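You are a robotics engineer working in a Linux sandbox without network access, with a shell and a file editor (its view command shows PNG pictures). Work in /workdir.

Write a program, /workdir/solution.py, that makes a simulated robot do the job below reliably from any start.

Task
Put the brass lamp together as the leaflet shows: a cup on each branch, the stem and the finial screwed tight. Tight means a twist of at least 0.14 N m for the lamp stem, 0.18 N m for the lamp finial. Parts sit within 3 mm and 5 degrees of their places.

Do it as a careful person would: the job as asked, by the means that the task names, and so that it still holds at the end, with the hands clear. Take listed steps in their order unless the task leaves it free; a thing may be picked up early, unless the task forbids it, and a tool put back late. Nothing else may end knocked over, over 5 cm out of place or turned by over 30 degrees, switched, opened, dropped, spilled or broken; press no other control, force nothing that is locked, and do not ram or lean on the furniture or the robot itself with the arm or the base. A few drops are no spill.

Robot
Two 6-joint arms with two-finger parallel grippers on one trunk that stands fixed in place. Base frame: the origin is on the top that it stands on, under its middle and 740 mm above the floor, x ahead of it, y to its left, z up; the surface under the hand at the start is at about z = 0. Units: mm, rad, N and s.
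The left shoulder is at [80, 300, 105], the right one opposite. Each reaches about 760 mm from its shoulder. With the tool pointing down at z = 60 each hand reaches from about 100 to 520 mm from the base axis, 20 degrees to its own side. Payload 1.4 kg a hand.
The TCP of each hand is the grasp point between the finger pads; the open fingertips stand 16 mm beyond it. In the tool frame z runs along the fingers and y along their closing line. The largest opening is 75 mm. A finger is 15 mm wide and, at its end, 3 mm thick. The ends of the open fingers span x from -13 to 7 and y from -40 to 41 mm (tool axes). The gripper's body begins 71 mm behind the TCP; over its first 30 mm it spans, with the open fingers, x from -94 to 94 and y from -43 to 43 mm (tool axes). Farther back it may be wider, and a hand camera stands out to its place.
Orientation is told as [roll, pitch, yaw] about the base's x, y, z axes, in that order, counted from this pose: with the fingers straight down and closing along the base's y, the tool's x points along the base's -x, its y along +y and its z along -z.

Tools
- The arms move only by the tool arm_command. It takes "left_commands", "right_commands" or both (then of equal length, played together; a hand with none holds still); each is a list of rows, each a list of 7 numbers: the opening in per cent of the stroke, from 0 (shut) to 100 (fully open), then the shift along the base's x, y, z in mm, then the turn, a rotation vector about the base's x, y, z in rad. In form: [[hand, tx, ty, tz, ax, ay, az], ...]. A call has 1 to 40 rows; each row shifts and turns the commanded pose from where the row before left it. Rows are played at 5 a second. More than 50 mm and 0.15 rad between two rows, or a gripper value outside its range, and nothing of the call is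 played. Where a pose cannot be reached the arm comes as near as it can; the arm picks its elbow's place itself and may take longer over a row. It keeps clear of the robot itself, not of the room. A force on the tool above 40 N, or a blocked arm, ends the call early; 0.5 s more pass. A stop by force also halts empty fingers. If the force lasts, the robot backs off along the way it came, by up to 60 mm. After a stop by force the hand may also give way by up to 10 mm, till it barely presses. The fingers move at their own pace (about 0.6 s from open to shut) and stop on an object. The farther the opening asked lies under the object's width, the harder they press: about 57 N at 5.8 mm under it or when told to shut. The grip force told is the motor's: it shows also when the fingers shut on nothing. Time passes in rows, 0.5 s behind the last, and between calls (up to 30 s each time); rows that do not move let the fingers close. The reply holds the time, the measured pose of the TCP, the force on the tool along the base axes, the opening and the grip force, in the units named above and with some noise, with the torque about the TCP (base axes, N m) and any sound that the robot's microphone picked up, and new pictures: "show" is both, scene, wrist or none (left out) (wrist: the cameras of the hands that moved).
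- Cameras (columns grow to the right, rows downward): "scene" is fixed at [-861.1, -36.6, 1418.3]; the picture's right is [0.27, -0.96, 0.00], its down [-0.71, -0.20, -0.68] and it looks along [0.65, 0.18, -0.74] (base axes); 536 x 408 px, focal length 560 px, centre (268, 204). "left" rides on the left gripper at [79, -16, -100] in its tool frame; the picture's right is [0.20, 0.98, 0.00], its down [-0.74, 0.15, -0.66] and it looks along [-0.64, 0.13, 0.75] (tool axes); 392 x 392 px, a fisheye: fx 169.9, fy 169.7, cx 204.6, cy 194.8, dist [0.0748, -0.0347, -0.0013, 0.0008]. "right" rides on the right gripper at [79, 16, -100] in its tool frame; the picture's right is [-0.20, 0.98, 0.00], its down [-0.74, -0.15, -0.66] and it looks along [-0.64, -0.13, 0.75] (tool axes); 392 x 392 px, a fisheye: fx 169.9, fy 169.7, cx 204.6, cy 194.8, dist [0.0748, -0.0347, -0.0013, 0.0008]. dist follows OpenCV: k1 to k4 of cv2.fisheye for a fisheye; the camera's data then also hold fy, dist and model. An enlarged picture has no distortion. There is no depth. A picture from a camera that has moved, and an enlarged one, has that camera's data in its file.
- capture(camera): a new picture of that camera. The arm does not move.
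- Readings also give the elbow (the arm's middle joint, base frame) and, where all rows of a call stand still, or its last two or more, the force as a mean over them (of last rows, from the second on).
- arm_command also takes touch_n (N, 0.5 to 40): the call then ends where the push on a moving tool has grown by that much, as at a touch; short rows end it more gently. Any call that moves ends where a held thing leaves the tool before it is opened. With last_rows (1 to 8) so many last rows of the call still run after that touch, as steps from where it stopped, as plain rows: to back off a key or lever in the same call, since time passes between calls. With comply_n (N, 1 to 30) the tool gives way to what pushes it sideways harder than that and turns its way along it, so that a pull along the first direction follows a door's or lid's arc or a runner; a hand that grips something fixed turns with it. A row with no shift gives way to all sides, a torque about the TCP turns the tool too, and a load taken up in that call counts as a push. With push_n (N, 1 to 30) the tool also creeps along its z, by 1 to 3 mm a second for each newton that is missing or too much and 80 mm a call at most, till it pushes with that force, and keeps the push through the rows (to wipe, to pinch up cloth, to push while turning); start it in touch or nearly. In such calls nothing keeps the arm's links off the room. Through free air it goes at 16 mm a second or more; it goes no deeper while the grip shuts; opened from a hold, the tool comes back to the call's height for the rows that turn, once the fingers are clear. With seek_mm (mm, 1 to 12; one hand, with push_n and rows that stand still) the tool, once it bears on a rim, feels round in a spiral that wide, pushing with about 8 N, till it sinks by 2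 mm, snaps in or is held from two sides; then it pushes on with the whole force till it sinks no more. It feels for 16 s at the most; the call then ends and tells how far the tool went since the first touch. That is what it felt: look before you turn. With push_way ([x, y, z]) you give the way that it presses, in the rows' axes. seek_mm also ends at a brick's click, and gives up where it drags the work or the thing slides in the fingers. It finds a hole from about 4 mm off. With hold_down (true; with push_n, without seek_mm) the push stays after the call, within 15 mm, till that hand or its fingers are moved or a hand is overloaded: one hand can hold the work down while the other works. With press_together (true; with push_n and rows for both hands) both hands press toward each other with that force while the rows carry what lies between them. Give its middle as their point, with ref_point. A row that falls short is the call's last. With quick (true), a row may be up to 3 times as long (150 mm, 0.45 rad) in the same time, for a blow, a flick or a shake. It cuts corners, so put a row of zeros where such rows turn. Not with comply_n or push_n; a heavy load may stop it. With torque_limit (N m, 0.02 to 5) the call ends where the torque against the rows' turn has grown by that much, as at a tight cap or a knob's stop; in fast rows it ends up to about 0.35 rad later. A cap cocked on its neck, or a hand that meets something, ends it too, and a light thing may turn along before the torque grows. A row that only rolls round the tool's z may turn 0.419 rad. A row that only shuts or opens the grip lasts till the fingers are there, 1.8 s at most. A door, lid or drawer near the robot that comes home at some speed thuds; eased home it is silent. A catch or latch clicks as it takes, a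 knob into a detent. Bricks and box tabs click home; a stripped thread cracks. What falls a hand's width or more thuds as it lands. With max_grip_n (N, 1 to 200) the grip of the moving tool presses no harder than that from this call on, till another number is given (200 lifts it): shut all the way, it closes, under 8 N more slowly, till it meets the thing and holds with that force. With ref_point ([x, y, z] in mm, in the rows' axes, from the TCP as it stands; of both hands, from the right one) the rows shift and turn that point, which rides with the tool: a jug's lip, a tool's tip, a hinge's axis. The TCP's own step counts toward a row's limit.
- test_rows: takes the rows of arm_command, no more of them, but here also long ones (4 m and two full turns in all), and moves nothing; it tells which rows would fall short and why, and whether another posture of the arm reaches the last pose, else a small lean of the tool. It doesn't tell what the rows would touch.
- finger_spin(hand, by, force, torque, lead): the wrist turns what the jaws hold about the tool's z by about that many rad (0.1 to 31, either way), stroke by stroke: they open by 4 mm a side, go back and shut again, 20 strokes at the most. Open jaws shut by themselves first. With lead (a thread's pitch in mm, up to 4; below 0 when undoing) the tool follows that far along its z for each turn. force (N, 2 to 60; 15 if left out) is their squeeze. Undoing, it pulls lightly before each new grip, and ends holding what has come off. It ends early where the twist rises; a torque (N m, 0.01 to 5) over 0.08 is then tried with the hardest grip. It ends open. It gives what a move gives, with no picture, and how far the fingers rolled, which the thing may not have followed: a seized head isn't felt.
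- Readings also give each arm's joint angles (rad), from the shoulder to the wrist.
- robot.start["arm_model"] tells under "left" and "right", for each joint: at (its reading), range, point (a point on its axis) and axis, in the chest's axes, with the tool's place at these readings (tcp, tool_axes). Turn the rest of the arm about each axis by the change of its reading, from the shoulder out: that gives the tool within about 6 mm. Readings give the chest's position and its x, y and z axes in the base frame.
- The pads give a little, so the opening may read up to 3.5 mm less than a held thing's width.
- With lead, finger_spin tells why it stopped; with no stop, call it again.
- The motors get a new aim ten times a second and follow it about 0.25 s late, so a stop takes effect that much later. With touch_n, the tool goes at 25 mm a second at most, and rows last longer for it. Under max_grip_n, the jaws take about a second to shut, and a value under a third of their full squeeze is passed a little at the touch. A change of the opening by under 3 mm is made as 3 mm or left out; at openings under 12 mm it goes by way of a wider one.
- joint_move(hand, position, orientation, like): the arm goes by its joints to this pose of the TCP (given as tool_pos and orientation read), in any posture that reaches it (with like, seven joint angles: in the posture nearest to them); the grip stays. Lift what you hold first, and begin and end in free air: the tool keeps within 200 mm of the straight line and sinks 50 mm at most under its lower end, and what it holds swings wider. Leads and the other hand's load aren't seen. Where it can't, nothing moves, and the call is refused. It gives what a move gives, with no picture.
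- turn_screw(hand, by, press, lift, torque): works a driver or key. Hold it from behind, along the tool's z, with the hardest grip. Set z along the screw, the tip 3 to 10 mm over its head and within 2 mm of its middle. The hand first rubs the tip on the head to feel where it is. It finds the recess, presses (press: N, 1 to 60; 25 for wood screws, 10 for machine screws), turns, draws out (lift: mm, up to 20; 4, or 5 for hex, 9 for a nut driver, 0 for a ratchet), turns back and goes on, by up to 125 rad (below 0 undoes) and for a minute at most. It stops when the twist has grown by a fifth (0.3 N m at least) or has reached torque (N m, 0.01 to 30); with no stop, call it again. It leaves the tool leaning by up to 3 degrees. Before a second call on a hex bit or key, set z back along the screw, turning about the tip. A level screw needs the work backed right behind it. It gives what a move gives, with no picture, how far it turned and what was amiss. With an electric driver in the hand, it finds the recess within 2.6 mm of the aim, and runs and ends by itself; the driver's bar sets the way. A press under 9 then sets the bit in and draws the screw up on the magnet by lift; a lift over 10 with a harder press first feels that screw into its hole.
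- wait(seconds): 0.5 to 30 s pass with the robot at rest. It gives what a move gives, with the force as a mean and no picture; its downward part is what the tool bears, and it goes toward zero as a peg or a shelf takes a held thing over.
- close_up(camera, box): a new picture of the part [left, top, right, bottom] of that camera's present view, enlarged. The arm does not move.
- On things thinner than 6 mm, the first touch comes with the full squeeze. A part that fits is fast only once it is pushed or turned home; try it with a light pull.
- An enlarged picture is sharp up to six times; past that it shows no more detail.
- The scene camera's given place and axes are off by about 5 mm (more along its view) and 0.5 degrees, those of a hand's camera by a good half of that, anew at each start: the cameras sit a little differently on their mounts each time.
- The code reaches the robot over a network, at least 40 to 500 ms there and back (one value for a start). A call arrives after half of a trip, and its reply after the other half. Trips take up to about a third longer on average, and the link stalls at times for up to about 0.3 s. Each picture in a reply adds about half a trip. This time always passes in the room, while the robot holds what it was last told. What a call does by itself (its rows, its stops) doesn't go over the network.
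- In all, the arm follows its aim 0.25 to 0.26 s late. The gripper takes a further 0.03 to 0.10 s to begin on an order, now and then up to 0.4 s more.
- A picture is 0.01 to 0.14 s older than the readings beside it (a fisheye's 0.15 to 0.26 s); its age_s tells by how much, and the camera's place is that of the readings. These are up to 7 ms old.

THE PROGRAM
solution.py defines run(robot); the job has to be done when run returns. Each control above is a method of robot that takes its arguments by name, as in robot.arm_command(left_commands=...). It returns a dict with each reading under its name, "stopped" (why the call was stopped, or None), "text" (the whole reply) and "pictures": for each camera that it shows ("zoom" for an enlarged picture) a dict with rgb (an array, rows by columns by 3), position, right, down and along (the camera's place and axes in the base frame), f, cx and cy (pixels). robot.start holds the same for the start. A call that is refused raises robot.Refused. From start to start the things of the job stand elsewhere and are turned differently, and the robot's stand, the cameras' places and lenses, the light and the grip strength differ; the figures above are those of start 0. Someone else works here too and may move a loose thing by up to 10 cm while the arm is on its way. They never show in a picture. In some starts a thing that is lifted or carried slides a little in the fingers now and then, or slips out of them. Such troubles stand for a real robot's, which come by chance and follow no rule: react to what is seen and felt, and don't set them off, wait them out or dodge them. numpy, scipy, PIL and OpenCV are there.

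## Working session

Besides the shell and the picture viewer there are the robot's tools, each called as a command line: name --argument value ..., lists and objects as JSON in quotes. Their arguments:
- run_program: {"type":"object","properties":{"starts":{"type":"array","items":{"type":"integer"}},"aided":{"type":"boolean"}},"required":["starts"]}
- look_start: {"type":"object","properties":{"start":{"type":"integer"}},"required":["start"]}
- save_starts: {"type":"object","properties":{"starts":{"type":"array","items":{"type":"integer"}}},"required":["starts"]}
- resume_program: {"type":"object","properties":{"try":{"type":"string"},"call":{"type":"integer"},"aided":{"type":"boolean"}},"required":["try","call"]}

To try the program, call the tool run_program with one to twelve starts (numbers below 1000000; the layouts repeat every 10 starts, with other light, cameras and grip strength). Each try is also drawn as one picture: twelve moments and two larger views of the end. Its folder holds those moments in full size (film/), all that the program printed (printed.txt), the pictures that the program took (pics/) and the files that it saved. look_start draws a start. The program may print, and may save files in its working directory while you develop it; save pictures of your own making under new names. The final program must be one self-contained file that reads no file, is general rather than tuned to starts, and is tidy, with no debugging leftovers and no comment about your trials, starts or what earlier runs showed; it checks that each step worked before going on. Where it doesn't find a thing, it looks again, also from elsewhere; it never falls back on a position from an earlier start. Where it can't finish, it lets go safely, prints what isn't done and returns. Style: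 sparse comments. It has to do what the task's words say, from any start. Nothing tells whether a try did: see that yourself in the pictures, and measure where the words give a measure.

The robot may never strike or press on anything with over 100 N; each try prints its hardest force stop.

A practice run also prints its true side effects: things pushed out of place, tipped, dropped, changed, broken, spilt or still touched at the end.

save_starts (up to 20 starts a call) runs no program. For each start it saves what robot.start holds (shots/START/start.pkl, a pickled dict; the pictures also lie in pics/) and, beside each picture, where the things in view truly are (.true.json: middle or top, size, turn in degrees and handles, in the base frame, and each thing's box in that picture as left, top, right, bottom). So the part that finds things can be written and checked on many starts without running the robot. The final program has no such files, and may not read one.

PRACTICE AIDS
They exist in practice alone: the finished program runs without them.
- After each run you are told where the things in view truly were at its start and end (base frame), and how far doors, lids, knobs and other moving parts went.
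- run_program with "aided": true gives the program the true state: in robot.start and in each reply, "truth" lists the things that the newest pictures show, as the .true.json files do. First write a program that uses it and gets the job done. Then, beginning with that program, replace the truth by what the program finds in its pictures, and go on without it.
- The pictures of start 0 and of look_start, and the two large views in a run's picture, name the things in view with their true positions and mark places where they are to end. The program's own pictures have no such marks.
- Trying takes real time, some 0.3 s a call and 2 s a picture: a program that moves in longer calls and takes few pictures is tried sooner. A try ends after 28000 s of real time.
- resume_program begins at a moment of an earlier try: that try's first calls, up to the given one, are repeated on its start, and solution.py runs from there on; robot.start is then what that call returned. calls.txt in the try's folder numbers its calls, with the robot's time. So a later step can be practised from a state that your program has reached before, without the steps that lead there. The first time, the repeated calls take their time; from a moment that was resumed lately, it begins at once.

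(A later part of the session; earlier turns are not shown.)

View /workdir/runs/037_start115/film.png

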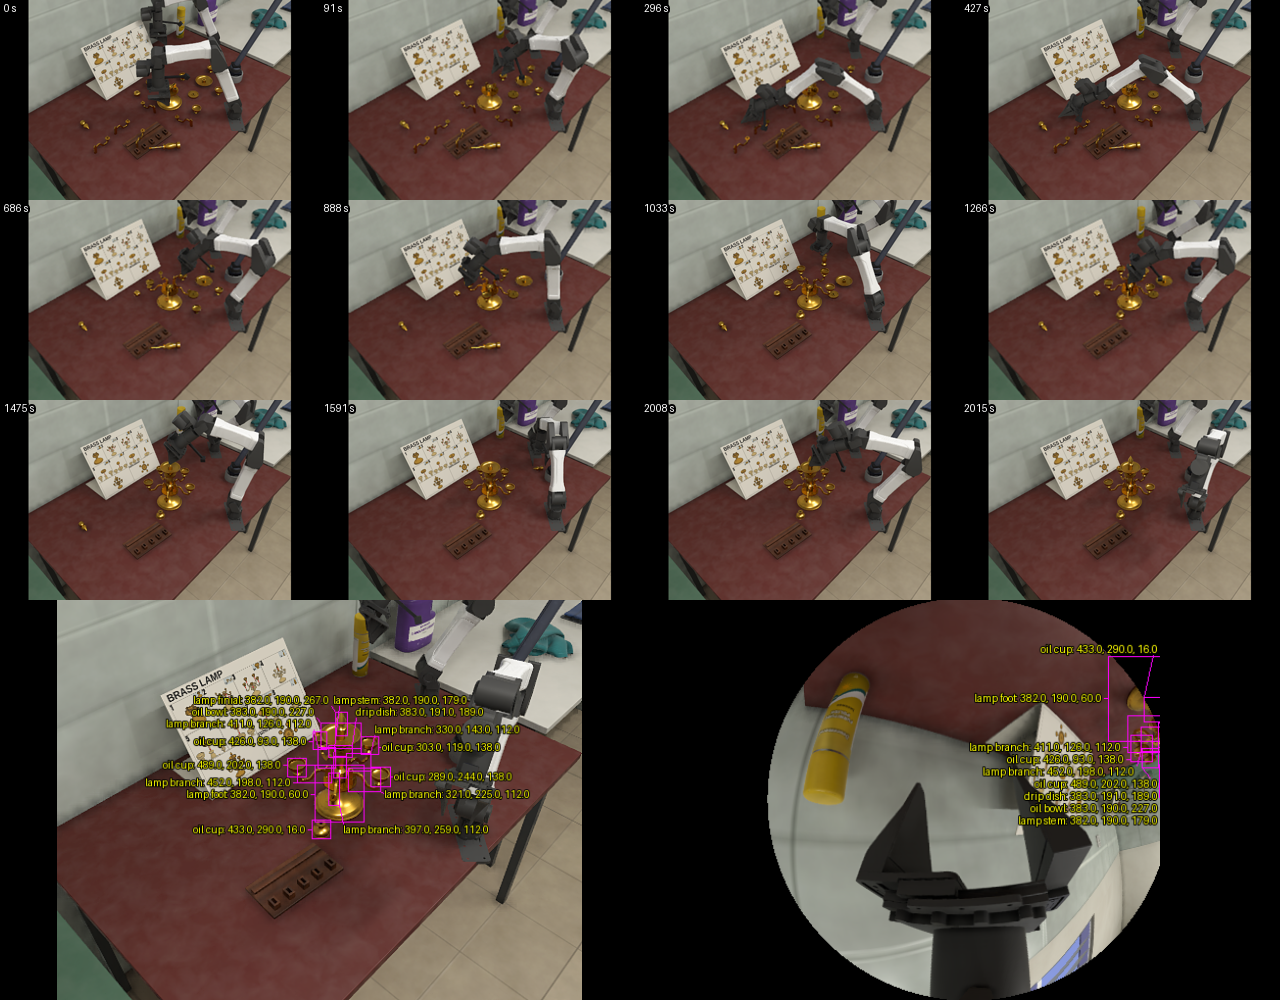

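```bash
cd /workdir; ls; ls dev src; wc -l src/*.py
```

```text
dev
pics
runs
shots
solution.py
src
start0
view
dev:
__pycache__
batch.py
build.py
built_1.py
cal0.pkl
cal0.py
cal1.py
cal2.py
cal3.py
conv.py
data.py
dry.py
e1.py
ex.py
exp.py
geo0.pkl
geo0.py
geo1.py
geo2.py
grect.py
harness.py
kin.py
kin0.py
layout0.json
layout1.json
layout2.json
layout3.json
layout4.json
layout5.json
layout6.json
layout7.json
layout8.json
layout9.json
leaf.py
lib.py
mont.py
mos.py
ortho.py
plot.py
reach.py
rect.py
selfc.py
selfd.py
show.py
sim.py
sl.py
sol_full.py
src_bak1
src_bak2
src_bak3
src_bak4
src_bak5
sub.py
t.py
t_.py
tr.sh

src:
a_geom.py
b_parts.py
c_vision.py
d_body.py
e_belief.py
f_arm.py
g_world.py
h_moves.py
i_grasps.py
j_handle.py
k_plan.py
l_find.py
m_main.py
   256 src/a_geom.py
    77 src/b_parts.py
   197 src/c_vision.py
   114 src/d_body.py
    80 src/e_belief.py
   179 src/f_arm.py
   277 src/g_world.py
   120 src/h_moves.py
   167 src/i_grasps.py
   265 src/j_handle.py
   172 src/k_plan.py
   370 src/l_find.py
   223 src/m_main.py
  2497 total
```

```bash
cd /workdir/src; cat a_geom.py b_parts.py c_vision.py
```

```text
"""Assembles the brass lamp: branches, cups, stem, drip dish, spacer, bowl, finial."""
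import cv2
import numpy as np
from scipy.optimize import least_squares, linear_sum_assignment
from scipy.sparse.csgraph import dijkstra
from scipy.spatial import ConvexHull, cKDTree
from scipy.spatial.distance import cdist
from scipy.spatial.transform import Rotation

DEG = np.pi / 180
EX, EY, EZ = np.eye(3)


# ---------------------------------------------------------------- poses

def rot(vector):
    return cv2.Rodrigues(np.asarray(vector, float))[0]


def rotvec(matrix):
    return Rotation.from_matrix(matrix[:3, :3]).as_rotvec()


def rx(a):
    c, s = np.cos(a), np.sin(a)
    return np.array([[1, 0, 0], [0, c, -s], [0, s, c]])


def ry(a):
    c, s = np.cos(a), np.sin(a)
    return np.array([[c, 0, s], [0, 1, 0], [-s, 0, c]])


def rz(a):
    c, s = np.cos(a), np.sin(a)
    return np.array([[c, -s, 0], [s, c, 0], [0, 0, 1]])


def pose(R=None, p=(0, 0, 0)):
    T = np.eye(4)
    if R is not None:
        T[:3, :3] = R
    T[:3, 3] = p
    return T


def shift(x=0., y=0., z=0.):
    return pose(None, (x, y, z))


def inv(T):
    return pose(T[:3, :3].T, -T[:3, :3].T @ T[:3, 3])


def apply(T, points):
    return np.asarray(points, float) @ T[:3, :3].T + T[:3, 3]


def twist(d):
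    return pose(rot(d[3:]), d[:3])


def untwist(T):
    return np.r_[T[:3, 3], rotvec(T)]


def skew(v):
    return np.array([[0, -v[2], v[1]], [v[2], 0, -v[0]], [-v[1], v[0], 0]])


def adjoint(T):
    R = T[:3, :3]
    return np.block([[R, skew(T[:3, 3]) @ R], [np.zeros((3, 3)), R]])


def spread(mm, degrees):
    """Covariance of a twist."""
    return np.diag(np.r_[np.broadcast_to(mm, 3), np.broadcast_to(degrees, 3) * DEG] ** 2)


def norm(v):
    return np.linalg.norm(v, axis=-1)


def unit(v):
    v = np.asarray(v, float)
    return v / np.maximum(norm(v), 1e-9)[..., None]


def wrap(a):
    return (a + np.pi) % (2 * np.pi) - np.pi


def angle(a, b):
    return np.arctan2(norm(np.cross(a, b)), np.dot(a, b))


def swing(a, b):
    """The least rotation that takes direction a to b."""
    return rot(unit(np.cross(a, b)) * angle(a, b))


def heading(v):
    return np.arctan2(v[1], v[0])


# ---------------------------------------------------------------- shapes

SHARP = np.cos(32 * DEG)


class Lathe:
    """A turned solid; the profile (r, z) runs up its outside."""

    def __init__(self, profile, at=(0, 0, 0), step=2.):
        self.profile, self.at = np.array(profile, float), np.array(at, float)
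        a, b = self.profile[:-1], self.profile[1:]
        self.normals = unit((b - a)[:, ::-1] * [1, -1])
        edges, flanks = [], []
        closed = np.allclose(a[0], b[-1])
        for k in range(0 if closed else 1, len(a)):
            r, z = a[k]
            if r > .5:
                t = np.linspace(0, 2 * np.pi, max(16, int(step ** -1 * 2 * np.pi * np.ceil(r - .3))), endpoint=False)
                out = np.c_[np.cos(t), np.sin(t), 0 * t]
                faces = [out * n[0] + EZ * n[1] for n in (self.normals[k - 1], self.normals[k])]
                edges.append(np.stack([out * r + EZ * z + self.at, np.cross(EZ, out), *faces], 1))
        for k in np.flatnonzero(np.abs(self.normals[:, 0]) > .05):
            n = max(1, int(round(norm(b[k] - a[k]) / step)))
            flanks += [np.r_[a[k] + (b[k] - a[k]) * (i + .5) / n, self.normals[k]] for i in range(n)]
        self.edges, self.flanks = np.concatenate(edges), np.array(flanks)

    def outline(self, eye):
        """Points and normals where the line of sight grazes the flanks."""
        e = eye - self.at
        r, z, nr, nz = np.tile(self.flanks, (2, 1)).T
        c = (r - nz * (e[2] - z) / nr) / max(np.hypot(e[0], e[1]), 1e-6)
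        t = heading(e) + np.arccos(np.clip(c, -1, 1)) * np.repeat([1, -1], len(self.flanks))
        points = np.c_[r * np.cos(t), r * np.sin(t), z] + self.at
        return points, np.c_[nr * np.cos(t), nr * np.sin(t), nz], np.abs(c) < 1

    def hides(self, eye, points):
        e, d = eye - self.at, points - eye
        (r0, z0), (r1, z1) = self.profile[:-1].T, self.profile[1:].T
        flat = np.abs(z1 - z0) < 1e-3
        dz = np.where(np.abs(d[:, 2:]) < 1e-9, 1e-9, d[:, 2:])
        A, B, C = (d[:, :2] ** 2).sum(1)[:, None], (d[:, :2] @ e[:2])[:, None], e[:2] @ e[:2]
        t = (z0[flat] - e[2]) / dz
        rr = A * t * t + 2 * B * t + C
        hit = ((t > 0) & (t < 1) & ((rr - r0[flat] ** 2) * (rr - r1[flat] ** 2) < 0)).any(1)
        r0, z0, r1, z1 = r0[~flat], z0[~flat], r1[~flat], z1[~flat]
        k = (r1 - r0) / (z1 - z0)
        u, v = r0 + k * (e[2] - z0), k * dz
        a, b, c = A - v * v + 1e-12, B - u * v, C - u * u
        disc = b * b - a * c
        root = np.sqrt(np.maximum(disc, 0))
        for t in ((-b - root) / a, (-b + root) / a):
            z = e[2] + t * dz
            hit |= ((disc > 0) & (t > 0) & (t < 1) & ((z - z0) * (z - z1) < 0)).any(1)
        return hit

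    def triangles(self):
        t = np.linspace(0, 2 * np.pi, 21)
        r, z = self.profile.T[:, :, None]
        grid = np.stack([r * np.cos(t), r * np.sin(t), z + 0 * t], -1) + self.at
        a, b, c, d = grid[:-1, :-1], grid[:-1, 1:], grid[1:, 1:], grid[1:, :-1]
        return np.concatenate([np.stack(f, -2).reshape(-1, 3, 3) for f in ((a, b, c), (a, c, d))])


class Block:
    """A solid with flat faces, given as convex pieces; loops are the outlines of its side faces."""

    def __init__(self, pieces, loops=(), width=0., T=np.eye(4), step=2.):
        faces, edges = [], []
        for piece in pieces:
            piece = np.array(piece, float)
            if piece.shape[1] == 2:
                piece = np.array([(x, y, z) for x, z in piece for y in (-width / 2, width / 2)])
            hull = ConvexHull(piece := apply(T, piece))
            for corners, plane in zip(piece[hull.simplices], hull.equations):
                turn = np.cross(corners[1] - corners[0], corners[2] - corners[0]) @ plane[:3]
                faces.append(corners if turn > 0 else corners[::-1])
        for loop, w in loops:
            a = np.array([(x, 0, z) for x, z in loop], float)
            along = np.roll(a, -1, 0) - a
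            normals = np.cross(EY, unit(along))
            for k in range(len(a)):
                lines = [(a[k] + side * w / 2 * EY, along[k], normals[k], side * EY) for side in (-1, 1)]
                lines.append((a[k] - w / 2 * EY, w * EY, normals[k - 1], normals[k]))
                for start, run, n1, n2 in lines:
                    n = max(1, int(round(norm(run) / step)))
                    edges += [(start + run * (i + .5) / n, unit(run), n1, n2) for i in range(n)]
        self.faces = np.array(faces)
        self.edges = np.array(edges).reshape(-1, 4, 3) @ T[:3, :3].T
        self.edges[:, 0] += T[:3, 3]

    def hides(self, eye, points):
        f = self.faces - eye
        n = np.cross(f[:, 1] - f[:, 0], f[:, 2] - f[:, 0])
        offset = (n * f[:, 0]).sum(1)
        f, n, offset = f[offset < 0], n[offset < 0], offset[offset < 0]
        d = points - eye
        hit = d @ n.T < offset
        for k in range(3):
            hit &= d @ np.cross(f[:, k], f[:, k - 2]).T <= 0
        return hit.any(1)

    def triangles(self):
        return self.faces


class Shape:
    def __init__(self, *solids):
        self.solids = solids
        self.edges = np.concatenate([s.edges for s in solids])
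        self.faces = np.concatenate([s.triangles() for s in solids])
        corners = self.faces.reshape(-1, 3)
        self.hull = corners[ConvexHull(corners).vertices]
        self.middle = (corners.min(0) + corners.max(0)) / 2
        self.radius = norm(corners - self.middle).max()

    def surface(self, gap):
        """Points on the surface, about gap apart."""
        a, b, c = self.faces.transpose(1, 0, 2)
        counts = np.ceil(np.max([norm(b - a), norm(c - b), norm(a - c)], 0) / gap * 1.5 + 1e-6).astype(int)
        points = []
        for n in np.unique(counts):
            weights = np.array([(i, j, n - i - j) for i in range(n + 1) for j in range(n + 1 - i)]) / n
            points.append((weights @ self.faces[counts == n]).reshape(-1, 3))
        points = np.vstack(points)
        points = points[np.argsort(-norm(points - self.middle))]
        return points[np.unique(np.round(points / gap), axis=0, return_index=True)[1]]

    def hides(self, eye, points):
        hit = np.zeros(len(points), bool)
        d = unit(points - eye)
        near = np.flatnonzero(norm(np.cross(d, self.middle - eye)) < self.radius)
        for solid in self.solids:
            near = near[~hit[near]]
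            hit[near] = solid.hides(eye, points[near])
        return hit

    def candidates(self, eye):
        """Edge points, the normals of their sight planes, outward directions, use and contour flags."""
        p, t, n1, n2 = self.edges.transpose(1, 0, 2)
        v = eye - p
        front1, front2 = (n1 * v).sum(1) > 0, (n2 * v).sum(1) > 0
        m, out = unit(np.cross(v, t)), unit(n1 + n2)
        m *= np.where((m * out).sum(1) < 0, -1, 1)[:, None]
        contour = front1 != front2
        rows = [(p, m, out, contour | (front1 & front2 & ((n1 * n2).sum(1) < SHARP)), contour)]
        for solid in self.solids:
            if isinstance(solid, Lathe):
                p, n, ok = solid.outline(eye)
                rows.append((p, n, n, ok, ok))
        return [np.concatenate(column) for column in zip(*rows)]
# ---------------------------------------------------------------- the parts (mm; z up as assembled)

def box(x0, x1, z0, z1):
    return [(x0, z0), (x1, z0), (x1, z1), (x0, z1)]


DIM = dict(
    foot=[(0, 0), (66, 0), (66, 4.9), (60, 4.9), (60.5, 9), (56.8, 14.5), (39, 24.2), (25, 33), (15.1, 45), (11.5, 54.5),
          (18.9, 58.8), (18.9, 62.8), (12.1, 67), (12.1, 83), (44, 83), (44, 87), (16, 87), (16, 109), (3.55, 109),
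          (3.55, 117.9), (2.8, 119), (0, 119)],
    socket=[30, 9.82, 6, 7.25, 3.3, 87, 106.55],
    tab=[(-4.9, 0), (4.9, 0), (6.85, 3.3), (6.85, 41.9), (0, 51.9), (-6.85, 41.9), (-6.85, 3.3)],
    lower=[(6.85, 31.7), (17.3, 35.1), (21.2, 35.6), (25.5, 34.4), (28.2, 32), (40.2, 14.1), (44.3, 10.6), (50.9, 8.2),
           (68.3, 8.2), (73.8, 10.6), (77.8, 14.7), (80, 19.8), (80, 30.9)],
    upper=[(6.85, 39.4), (15.8, 42.5), (21.6, 43.1), (28.9, 41.2), (34.1, 36.6), (46, 19), (48.3, 17.1), (52, 15.5),
           (66.8, 15.5), (70.3, 17.2), (71.8, 19), (72.6, 21), (72.6, 30.9)],
    thick=[5.6],
    peg=[(0, 30.9), (4.8, 30.9), (11, 35), (11, 37.1), (3.55, 37.1), (3.55, 46), (2, 49.2), (0, 49.2)],
    pegx=[76.3],
    cup=[(0, 14), (4, 14), (4, 0), (11.9, 0), (11.9, 2.9), (7.9, 7), (7.9, 11.1), (18.7, 17.8), (21.7, 22.7), (22.85, 31.9),
         (20.2, 31.9), (20.2, 24.1), (13, 20), (0, 18)],
    dish=[(4.5, 0), (22, 0), (29.2, 1.8), (29.25, 10), (26.65, 10), (25.1, 7), (12.1, 7), (11.1, 10), (4.5, 10), (4.5, 0)],
    spacer=[(4.5, 0), (11, 0), (16, 3.08), (17.95, 7), (17.95, 15), (16, 18.92), (11, 22), (4.5, 22), (4.5, 0)],
    bowl=[(4.45, 0), (19.6, 0), (38, 4.2), (47.9, 13.1), (47.9, 16.1), (45.35, 16.1), (40, 11.4), (33, 7), (11, 4.2), (11, 22.1),
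          (4.45, 22.1), (4.45, 0)],
    stem=[(0, 14), (4, 14), (4, 1.5), (5.5, 0), (16, 0), (16, 12.1), (9, 19.1), (14.5, 34.2), (14.5, 52.4), (7.8, 66.6),
          (13.9, 72.6), (13.9, 75.7), (3.6, 75.7), (3.6, 137.8), (2.8, 139.2), (0, 139.2)],
    can=[(0, 0), (28.5, 0), (28.5, 192), (26, 195), (0, 195)],
    finial=[(0, 12), (4, 12), (4, 1.5), (5.5, 0), (13, 0), (13, 14), (8.1, 17.7), (6.9, 22), (12.4, 30), (10.9, 38), (.9, 58), (0, 58)],
)


def build(name, D=DIM):
    if name == 'foot':
        x, a, b, c, d, z0, z1 = D['socket']
        solids = [Lathe(D['foot'], step=3.)]
        for k in range(5):
            T = pose(rz(k * 72 * DEG)) @ pose(rx(90 * DEG), (x, 0, (z0 + z1) / 2))
            walls = [box(-a, -c, -b, b), box(c, a, -b, b), box(-c, c, -b, -d), box(-c, c, d, b)]
            solids.append(Block(walls, [(box(-a, a, -b, b), z1 - z0), (box(-c, c, -d, d)[::-1], z1 - z0)], z1 - z0, T))
        return Shape(*solids)
    if name == 'branch':
        tab, lower, upper, w = [list(map(tuple, D[k])) for k in ('tab', 'lower', 'upper')] + [D['thick'][0]]
        bar = [[lower[k], lower[k + 1], upper[k + 1], upper[k]] for k in range(len(lower) - 1)]
        loop = tab[:3] + lower + upper[::-1] + tab[3:]
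        return Shape(Block([tab] + bar, [(loop, w)], w), Lathe(D['peg'], (D['pegx'][0], 0, 0), 1.5))
    if name == 'rack':
        bars = [(box(-105, 105, 0, 6), 110, 0), (box(-100, 100, 6, 14), 16, 31)]
        bars += [(box(x - 9, x + 9, 6, 26), 24, -32) for x in range(-84, 85, 42)]
        return Shape(*[Block([side], [(side, w)], w, shift(y=y), 4.) for side, w, y in bars])
    return Shape(Lathe(D[name]))


SHAPES = {name: build(name) for name in ('foot', 'branch', 'cup', 'dish', 'spacer', 'bowl', 'stem', 'finial', 'rack', 'can')}


def resting(kind, down, weight):
    """The pose of a part on the table, on the face of its hull that lies this way from its centre of weight."""
    hull = SHAPES[kind].hull
    faces = ConvexHull(hull).equations
    normal = faces[np.argmax(faces[:, :3] @ down / -(faces[:, :3] @ weight + faces[:, 3])), :3]
    if kind != 'branch':
        normal = np.array([np.hypot(*normal[:2]), 0, normal[2]])
    R = swing(normal, -EZ) if normal[2] < .99 else rx(np.pi)
    return pose(R, np.r_[-(R @ SHAPES[kind].middle)[:2], -(hull @ R[2]).min()])


# how each part may lie about; the first way is upright
RESTS = {kind: [resting(kind, down, np.array(weight)) for down in downs] for kind, weight, downs in (
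    ('foot', (0, 0, 30), [-EZ]), ('branch', (36, 0, 25), [-EZ, EY, -EY]), ('cup', (0, 0, 17), [-EZ, EZ, EX]),
    ('dish', (0, 0, 4), [-EZ, EZ]), ('spacer', (0, 0, 11), [-EZ, EX]), ('bowl', (0, 0, 8), [-EZ, EZ]),
    ('stem', (0, 0, 40), [-EZ, EX]), ('finial', (0, 0, 20), [-EZ, EX]),
    ('rack', (0, 0, 4), [-EZ]), ('can', (0, 0, 99), [-EZ]))}
MASS = dict(branch=.05, cup=.12, dish=.12, spacer=.12, bowl=.28, stem=.37, finial=.13)
LEAN = np.array([150., 0, 266])
CAN_BERTH = Shape(Lathe([(0, 0), (54, 0), (54, 200), (0, 200)]))
LEAFLET = Shape(Block([[(0, 0), (150, 266), (170, 0)]], width=420))
# ---------------------------------------------------------------- pictures

class View:
    """A picture with its camera; T is the camera's pose as told."""

    def __init__(self, picture):
        self.rgb = np.ascontiguousarray(picture['rgb'])
        self.h, self.w = self.rgb.shape[:2]
        self.f, self.centre = picture['f'], np.array([picture['cx'], picture['cy']])
        self.dist = picture.get('dist') if picture.get('model') == 'fisheye' else None
        u, _, v = np.linalg.svd(np.array([picture[k] for k in ('right', 'down', 'along')]).T)
        self.T = pose(u @ v, picture['position'])
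        self._tensor, self._maps = None, {}

    def bend(self, t):
        return t * np.polyval([*self.dist[::-1], 1], t * t)

    def project(self, P):
        """Pixel indices of points given in the camera's frame."""
        if self.dist is None:
            xy = P[..., :2] / np.maximum(P[..., 2:], 1.)
        else:
            xy = unit(P[..., :2]) * self.bend(np.arctan2(norm(P[..., :2]), P[..., 2]))[..., None]
        return self.f * xy + self.centre - .5

    def rays(self, pixels):
        xy = (np.asarray(pixels, float) + .5 - self.centre) / self.f
        if self.dist is None:
            return unit(np.concatenate([xy, np.ones_like(xy[..., :1])], -1))
        grid = np.linspace(0, 1.4, 141)
        t = np.interp(norm(xy), self.bend(grid), grid)[..., None]
        return np.concatenate([unit(xy) * np.sin(t), np.cos(t)], -1)

    def inside(self, u, border=3):
        return (u > border).all(-1) & (u < [self.w - 1 - border, self.h - 1 - border]).all(-1)

    def box_for(self, P, border):
        """The box whose enlargement shows the points P (camera frame)."""
        size = np.array([self.w, self.h])
        if self.dist is None:
            u = np.clip(self.project(P) + .5, 0, size)
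            half = np.clip((np.ptp(u, axis=0) / size).max() * (.5 + border), 1 / 14, .5) * size
            middle = np.clip((u.min(0) + u.max(0)) / 2, half, size - half)
            return np.r_[middle - half, middle + half]
        xy = np.clip(P[:, :2] / np.maximum(P[:, 2:], 1.), -1.5, 1.5)
        middle = (xy.min(0) + xy.max(0)) / 2
        wanted = np.r_[middle, max(np.ptp(xy, axis=0).max() * (.5 + border), .17)]
        shape = np.array([(-1, -.3), (1, -.3), (-1, .3), (1, .3)])

        def miss(box):
            rays = self.rays(box[:2] + box[2] * shape - .5)
            corners = rays[:, :2] / rays[:, 2:]
            return np.r_[(corners.min(0) + corners.max(0)) / 2, np.ptp(corners, axis=0).max() / 2] - wanted

        box = least_squares(miss, np.r_[self.project(np.r_[middle, 1.]), 20.], bounds=([0, 0, 10], [*size, 190])).x
        return np.clip(box[:2] + box[2] * shape[[0, 3]], 0, size).ravel()

    def tensor(self):
        """Colour gradient tensor, relative to the local brightness."""
        if self._tensor is None:
            image = cv2.GaussianBlur(self.rgb.astype(np.float32), (0, 0), .8)
            level = cv2.GaussianBlur(image.mean(2), (0, 0), 8) + 40
            gx, gy = (cv2.Scharr(image, -1, *d) / (32 * level[..., None]) for d in ((1, 0), (0, 1)))
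            self._tensor = np.dstack([(gx * gx).sum(2), (gx * gy).sum(2), (gy * gy).sum(2)])
        return self._tensor

    def edge_maps(self, scale):
        """Edge strength in eight directions, on a grid coarser by scale."""
        if scale not in self._maps:
            xx, xy, yy = self.tensor().transpose(2, 0, 1)
            size = np.sqrt(xx + yy)
            sharp = np.maximum(size - .7 * cv2.GaussianBlur(size, (0, 0), 2.5) - .01, 0)
            strength, direction = sharp / (sharp + .03), np.arctan2(2 * xy, xx - yy)
            maps = []
            for k in range(8):
                m = strength * np.maximum(np.cos(direction - k * np.pi / 4), 0) ** 2
                m = cv2.dilate(m.astype(np.float32), np.ones((scale | 1, scale | 1), np.uint8))
                m = cv2.GaussianBlur(m, (0, 0), .6 * scale)[::scale, ::scale]
                maps.append(m - .5 * cv2.blur(m, (9, 9)))
            self._maps[scale] = np.array(maps)
        return self._maps[scale]

    def peaks(self, u, n, reach):
        """Offsets and strengths of the edges met along the normals n from the pixels u."""
        steps = np.arange(-reach - 1, reach + 2, dtype=np.float32)
        t = n[:, ::-1] * [-1, 1]
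        tensor = 0
        for side in (-1.5, 0, 1.5):
            at = ((u + side * t)[:, None] + steps[:, None] * n[:, None]).astype(np.float32)
            tensor = tensor + cv2.remap(self.tensor(), at, None, cv2.INTER_LINEAR) / 3
        c2, s2 = (n[:, :1] ** 2 - n[:, 1:] ** 2), 2 * n[:, :1] * n[:, 1:]
        g = np.sqrt(np.maximum((tensor[..., 0] - tensor[..., 2]) * c2 + 2 * tensor[..., 1] * s2, 0))
        a, b, c = g[:, :-2], g[:, 1:-1], g[:, 2:]
        curve = np.maximum(2 * b - a - c, 1e-9)
        offsets = steps[1:-1] + np.clip((c - a) / (2 * curve), -.5, .5)
        size = np.maximum(np.minimum(b, 5 * curve) - .015, 0)
        strength = np.where((b >= a) & (b > c), size / (size + .05), 0)
        best = np.argsort(-strength, 1)[:, :5]
        return np.take_along_axis(offsets, best, 1), np.take_along_axis(strength, best, 1)


def visible_edges(view, shape, T, others=()):
    """The edges of a shape at pose T (camera frame) that neither it nor the others hide."""
    eye = inv(T)[:3, 3]
    p, m, out, use, contour = shape.candidates(eye)
    P = apply(T, p)
    index = np.flatnonzero(use & (P[:, 2] > 15) & view.inside(view.project(P)))
    probe = p[index] + .25 * out[index] + .4 * unit(eye - p[index])
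    seen = ~shape.hides(eye, probe)
    for other, S in others:
        back = inv(S)
        seen[seen] = ~other.hides(back[:3, 3], apply(back @ T, probe[seen]))
    index = index[seen]
    return p[index], m[index], contour[index], index


def linearise(view, T, p, m):
    """Pixels, image normals and the pixel shift along them for a twist of the shape."""
    P, M = apply(T, p), m @ T[:3, :3].T
    gain = view.f / (P[:, 2] * norm(M[:, :2]))
    return view.project(P), unit(M[:, :2]), np.c_[m, np.cross(p, m)] * gain[:, None]


def slide(view, u, n, reach, scale):
    """Edge score for each shift of the pixels u within reach, and the grid's half width."""
    maps = view.edge_maps(scale)
    r = int(np.ceil(reach / scale))
    padded = np.pad(maps, ((0, 0), (r, r + 1), (r, r + 1)))
    channel = np.round(np.arctan2(n[:, 1], n[:, 0]) / (np.pi / 8)).astype(int) % 8
    score = np.zeros((2 * r + 1, 2 * r + 1), np.float32)
    for k, (x, y) in zip(channel, np.round(u / scale).astype(int)):
        score += padded[k, y:y + 2 * r + 1, x:x + 2 * r + 1]
    return score / max(len(u), 1), r


class Fit:
    """A shape's pose in the camera's frame, the information on its twist, and the share of edges found."""

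    def __init__(self, T, info=np.zeros((6, 6)), quality=0., count=0):
        self.T, self.info, self.quality, self.count = T, info, quality, count


def refine(view, shape, T, prior, cov, others=(), widths=(3., 2., 1.3, .9, .7)):
    stiffness = np.linalg.inv(cov)
    for width in widths:
        p, m, contour, _ = visible_edges(view, shape, T, others)
        if len(p) < 12:
            return Fit(T)
        u, n, J = linearise(view, T, p, m)
        offsets, strength = view.peaks(u, n, int(3 * width + 2))
        share = np.where(contour, 1., .6)
        away, d = untwist(inv(prior) @ T), np.zeros(6)
        for _ in range(6):
            w = strength * np.exp(-.5 * ((offsets - (J @ d)[:, None]) / width) ** 2)
            total = w.sum(1)
            weight = share * total / (total + .25) / (3 * width ** 2)
            info = J.T @ (J * weight[:, None])
            pull = J.T @ (weight * (w * offsets).sum(1) / (total + 1e-9))
            d = np.linalg.solve(info + stiffness, pull - stiffness @ away)
        T = T @ twist(d)
    found = w.max(1) / (w.max(1) + .15)
    return Fit(T, info, (share * found).sum() / share.sum(), len(p))


def fit(view, shape, prior, cov, others=(), tries=3, fan=True):
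    """Fits a shape near its prior pose (camera frame): a search over turns and shifts, then all six freedoms."""
    p, m, _, _ = visible_edges(view, shape, prior, others)
    if len(p) < 12:
        return Fit(prior)
    u, n, J = linearise(view, prior, p, m)
    centre = p.mean(0)
    P = apply(prior, centre)
    lever = prior[:3, :3] @ np.c_[np.eye(3), -skew(centre)]
    G = view.f / P[2] * np.c_[np.eye(2), -P[:2] / P[2]] @ lever
    S = G @ cov @ G.T
    gain = cov @ G.T @ np.linalg.inv(S)
    rest = cov - gain @ G @ cov
    blur = np.sqrt(((J @ rest) * J).sum(1).mean())
    if fan and blur > 7:
        size, axes = np.linalg.eigh(rest)
        root = axes * np.sqrt(np.maximum(size, 0))
        widest = root @ np.linalg.svd(J @ root, full_matrices=False)[2][0]
        fits = [fit(view, shape, prior @ twist(k * widest), cov - .85 * np.outer(widest, widest), others, 2, False)
                for k in (0, -.7, .7, -1.5, 1.5)]
        return max(fits, key=lambda f: f.quality * f.count ** .2)
    reach = min(3 * np.sqrt(np.linalg.eigvalsh(S).max()), 150) + 2
    scale = int(np.clip(max(blur, reach / 30), 1, 4))
    pick = slice(None, None, 1 + len(u) // 500)
    score, r = slide(view, u[pick], n[pick], reach, scale)
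    grid = np.dstack(np.meshgrid(*[np.arange(-r, r + 1) * scale] * 2))
    score = score * np.exp(-.02 * ((grid @ np.linalg.inv(S + 4 * np.eye(2))) * grid).sum(2))
    tops = (score >= cv2.dilate(score, np.ones((5, 5), np.uint8))) & (score >= .7 * score.max())
    starts = grid[tops][np.argsort(-score[tops])[:tries]]
    first = float(np.clip(blur, 1.5, 6))
    widths = [w for w in (6., 4., 2.8, 2.) if w < first * 1.3] + [1.4, 1., .7]
    fits = [refine(view, shape, prior @ twist(gain @ s), prior, cov, others, widths) for s in starts]
    return max(fits, key=lambda f: f.quality, default=Fit(prior))
```

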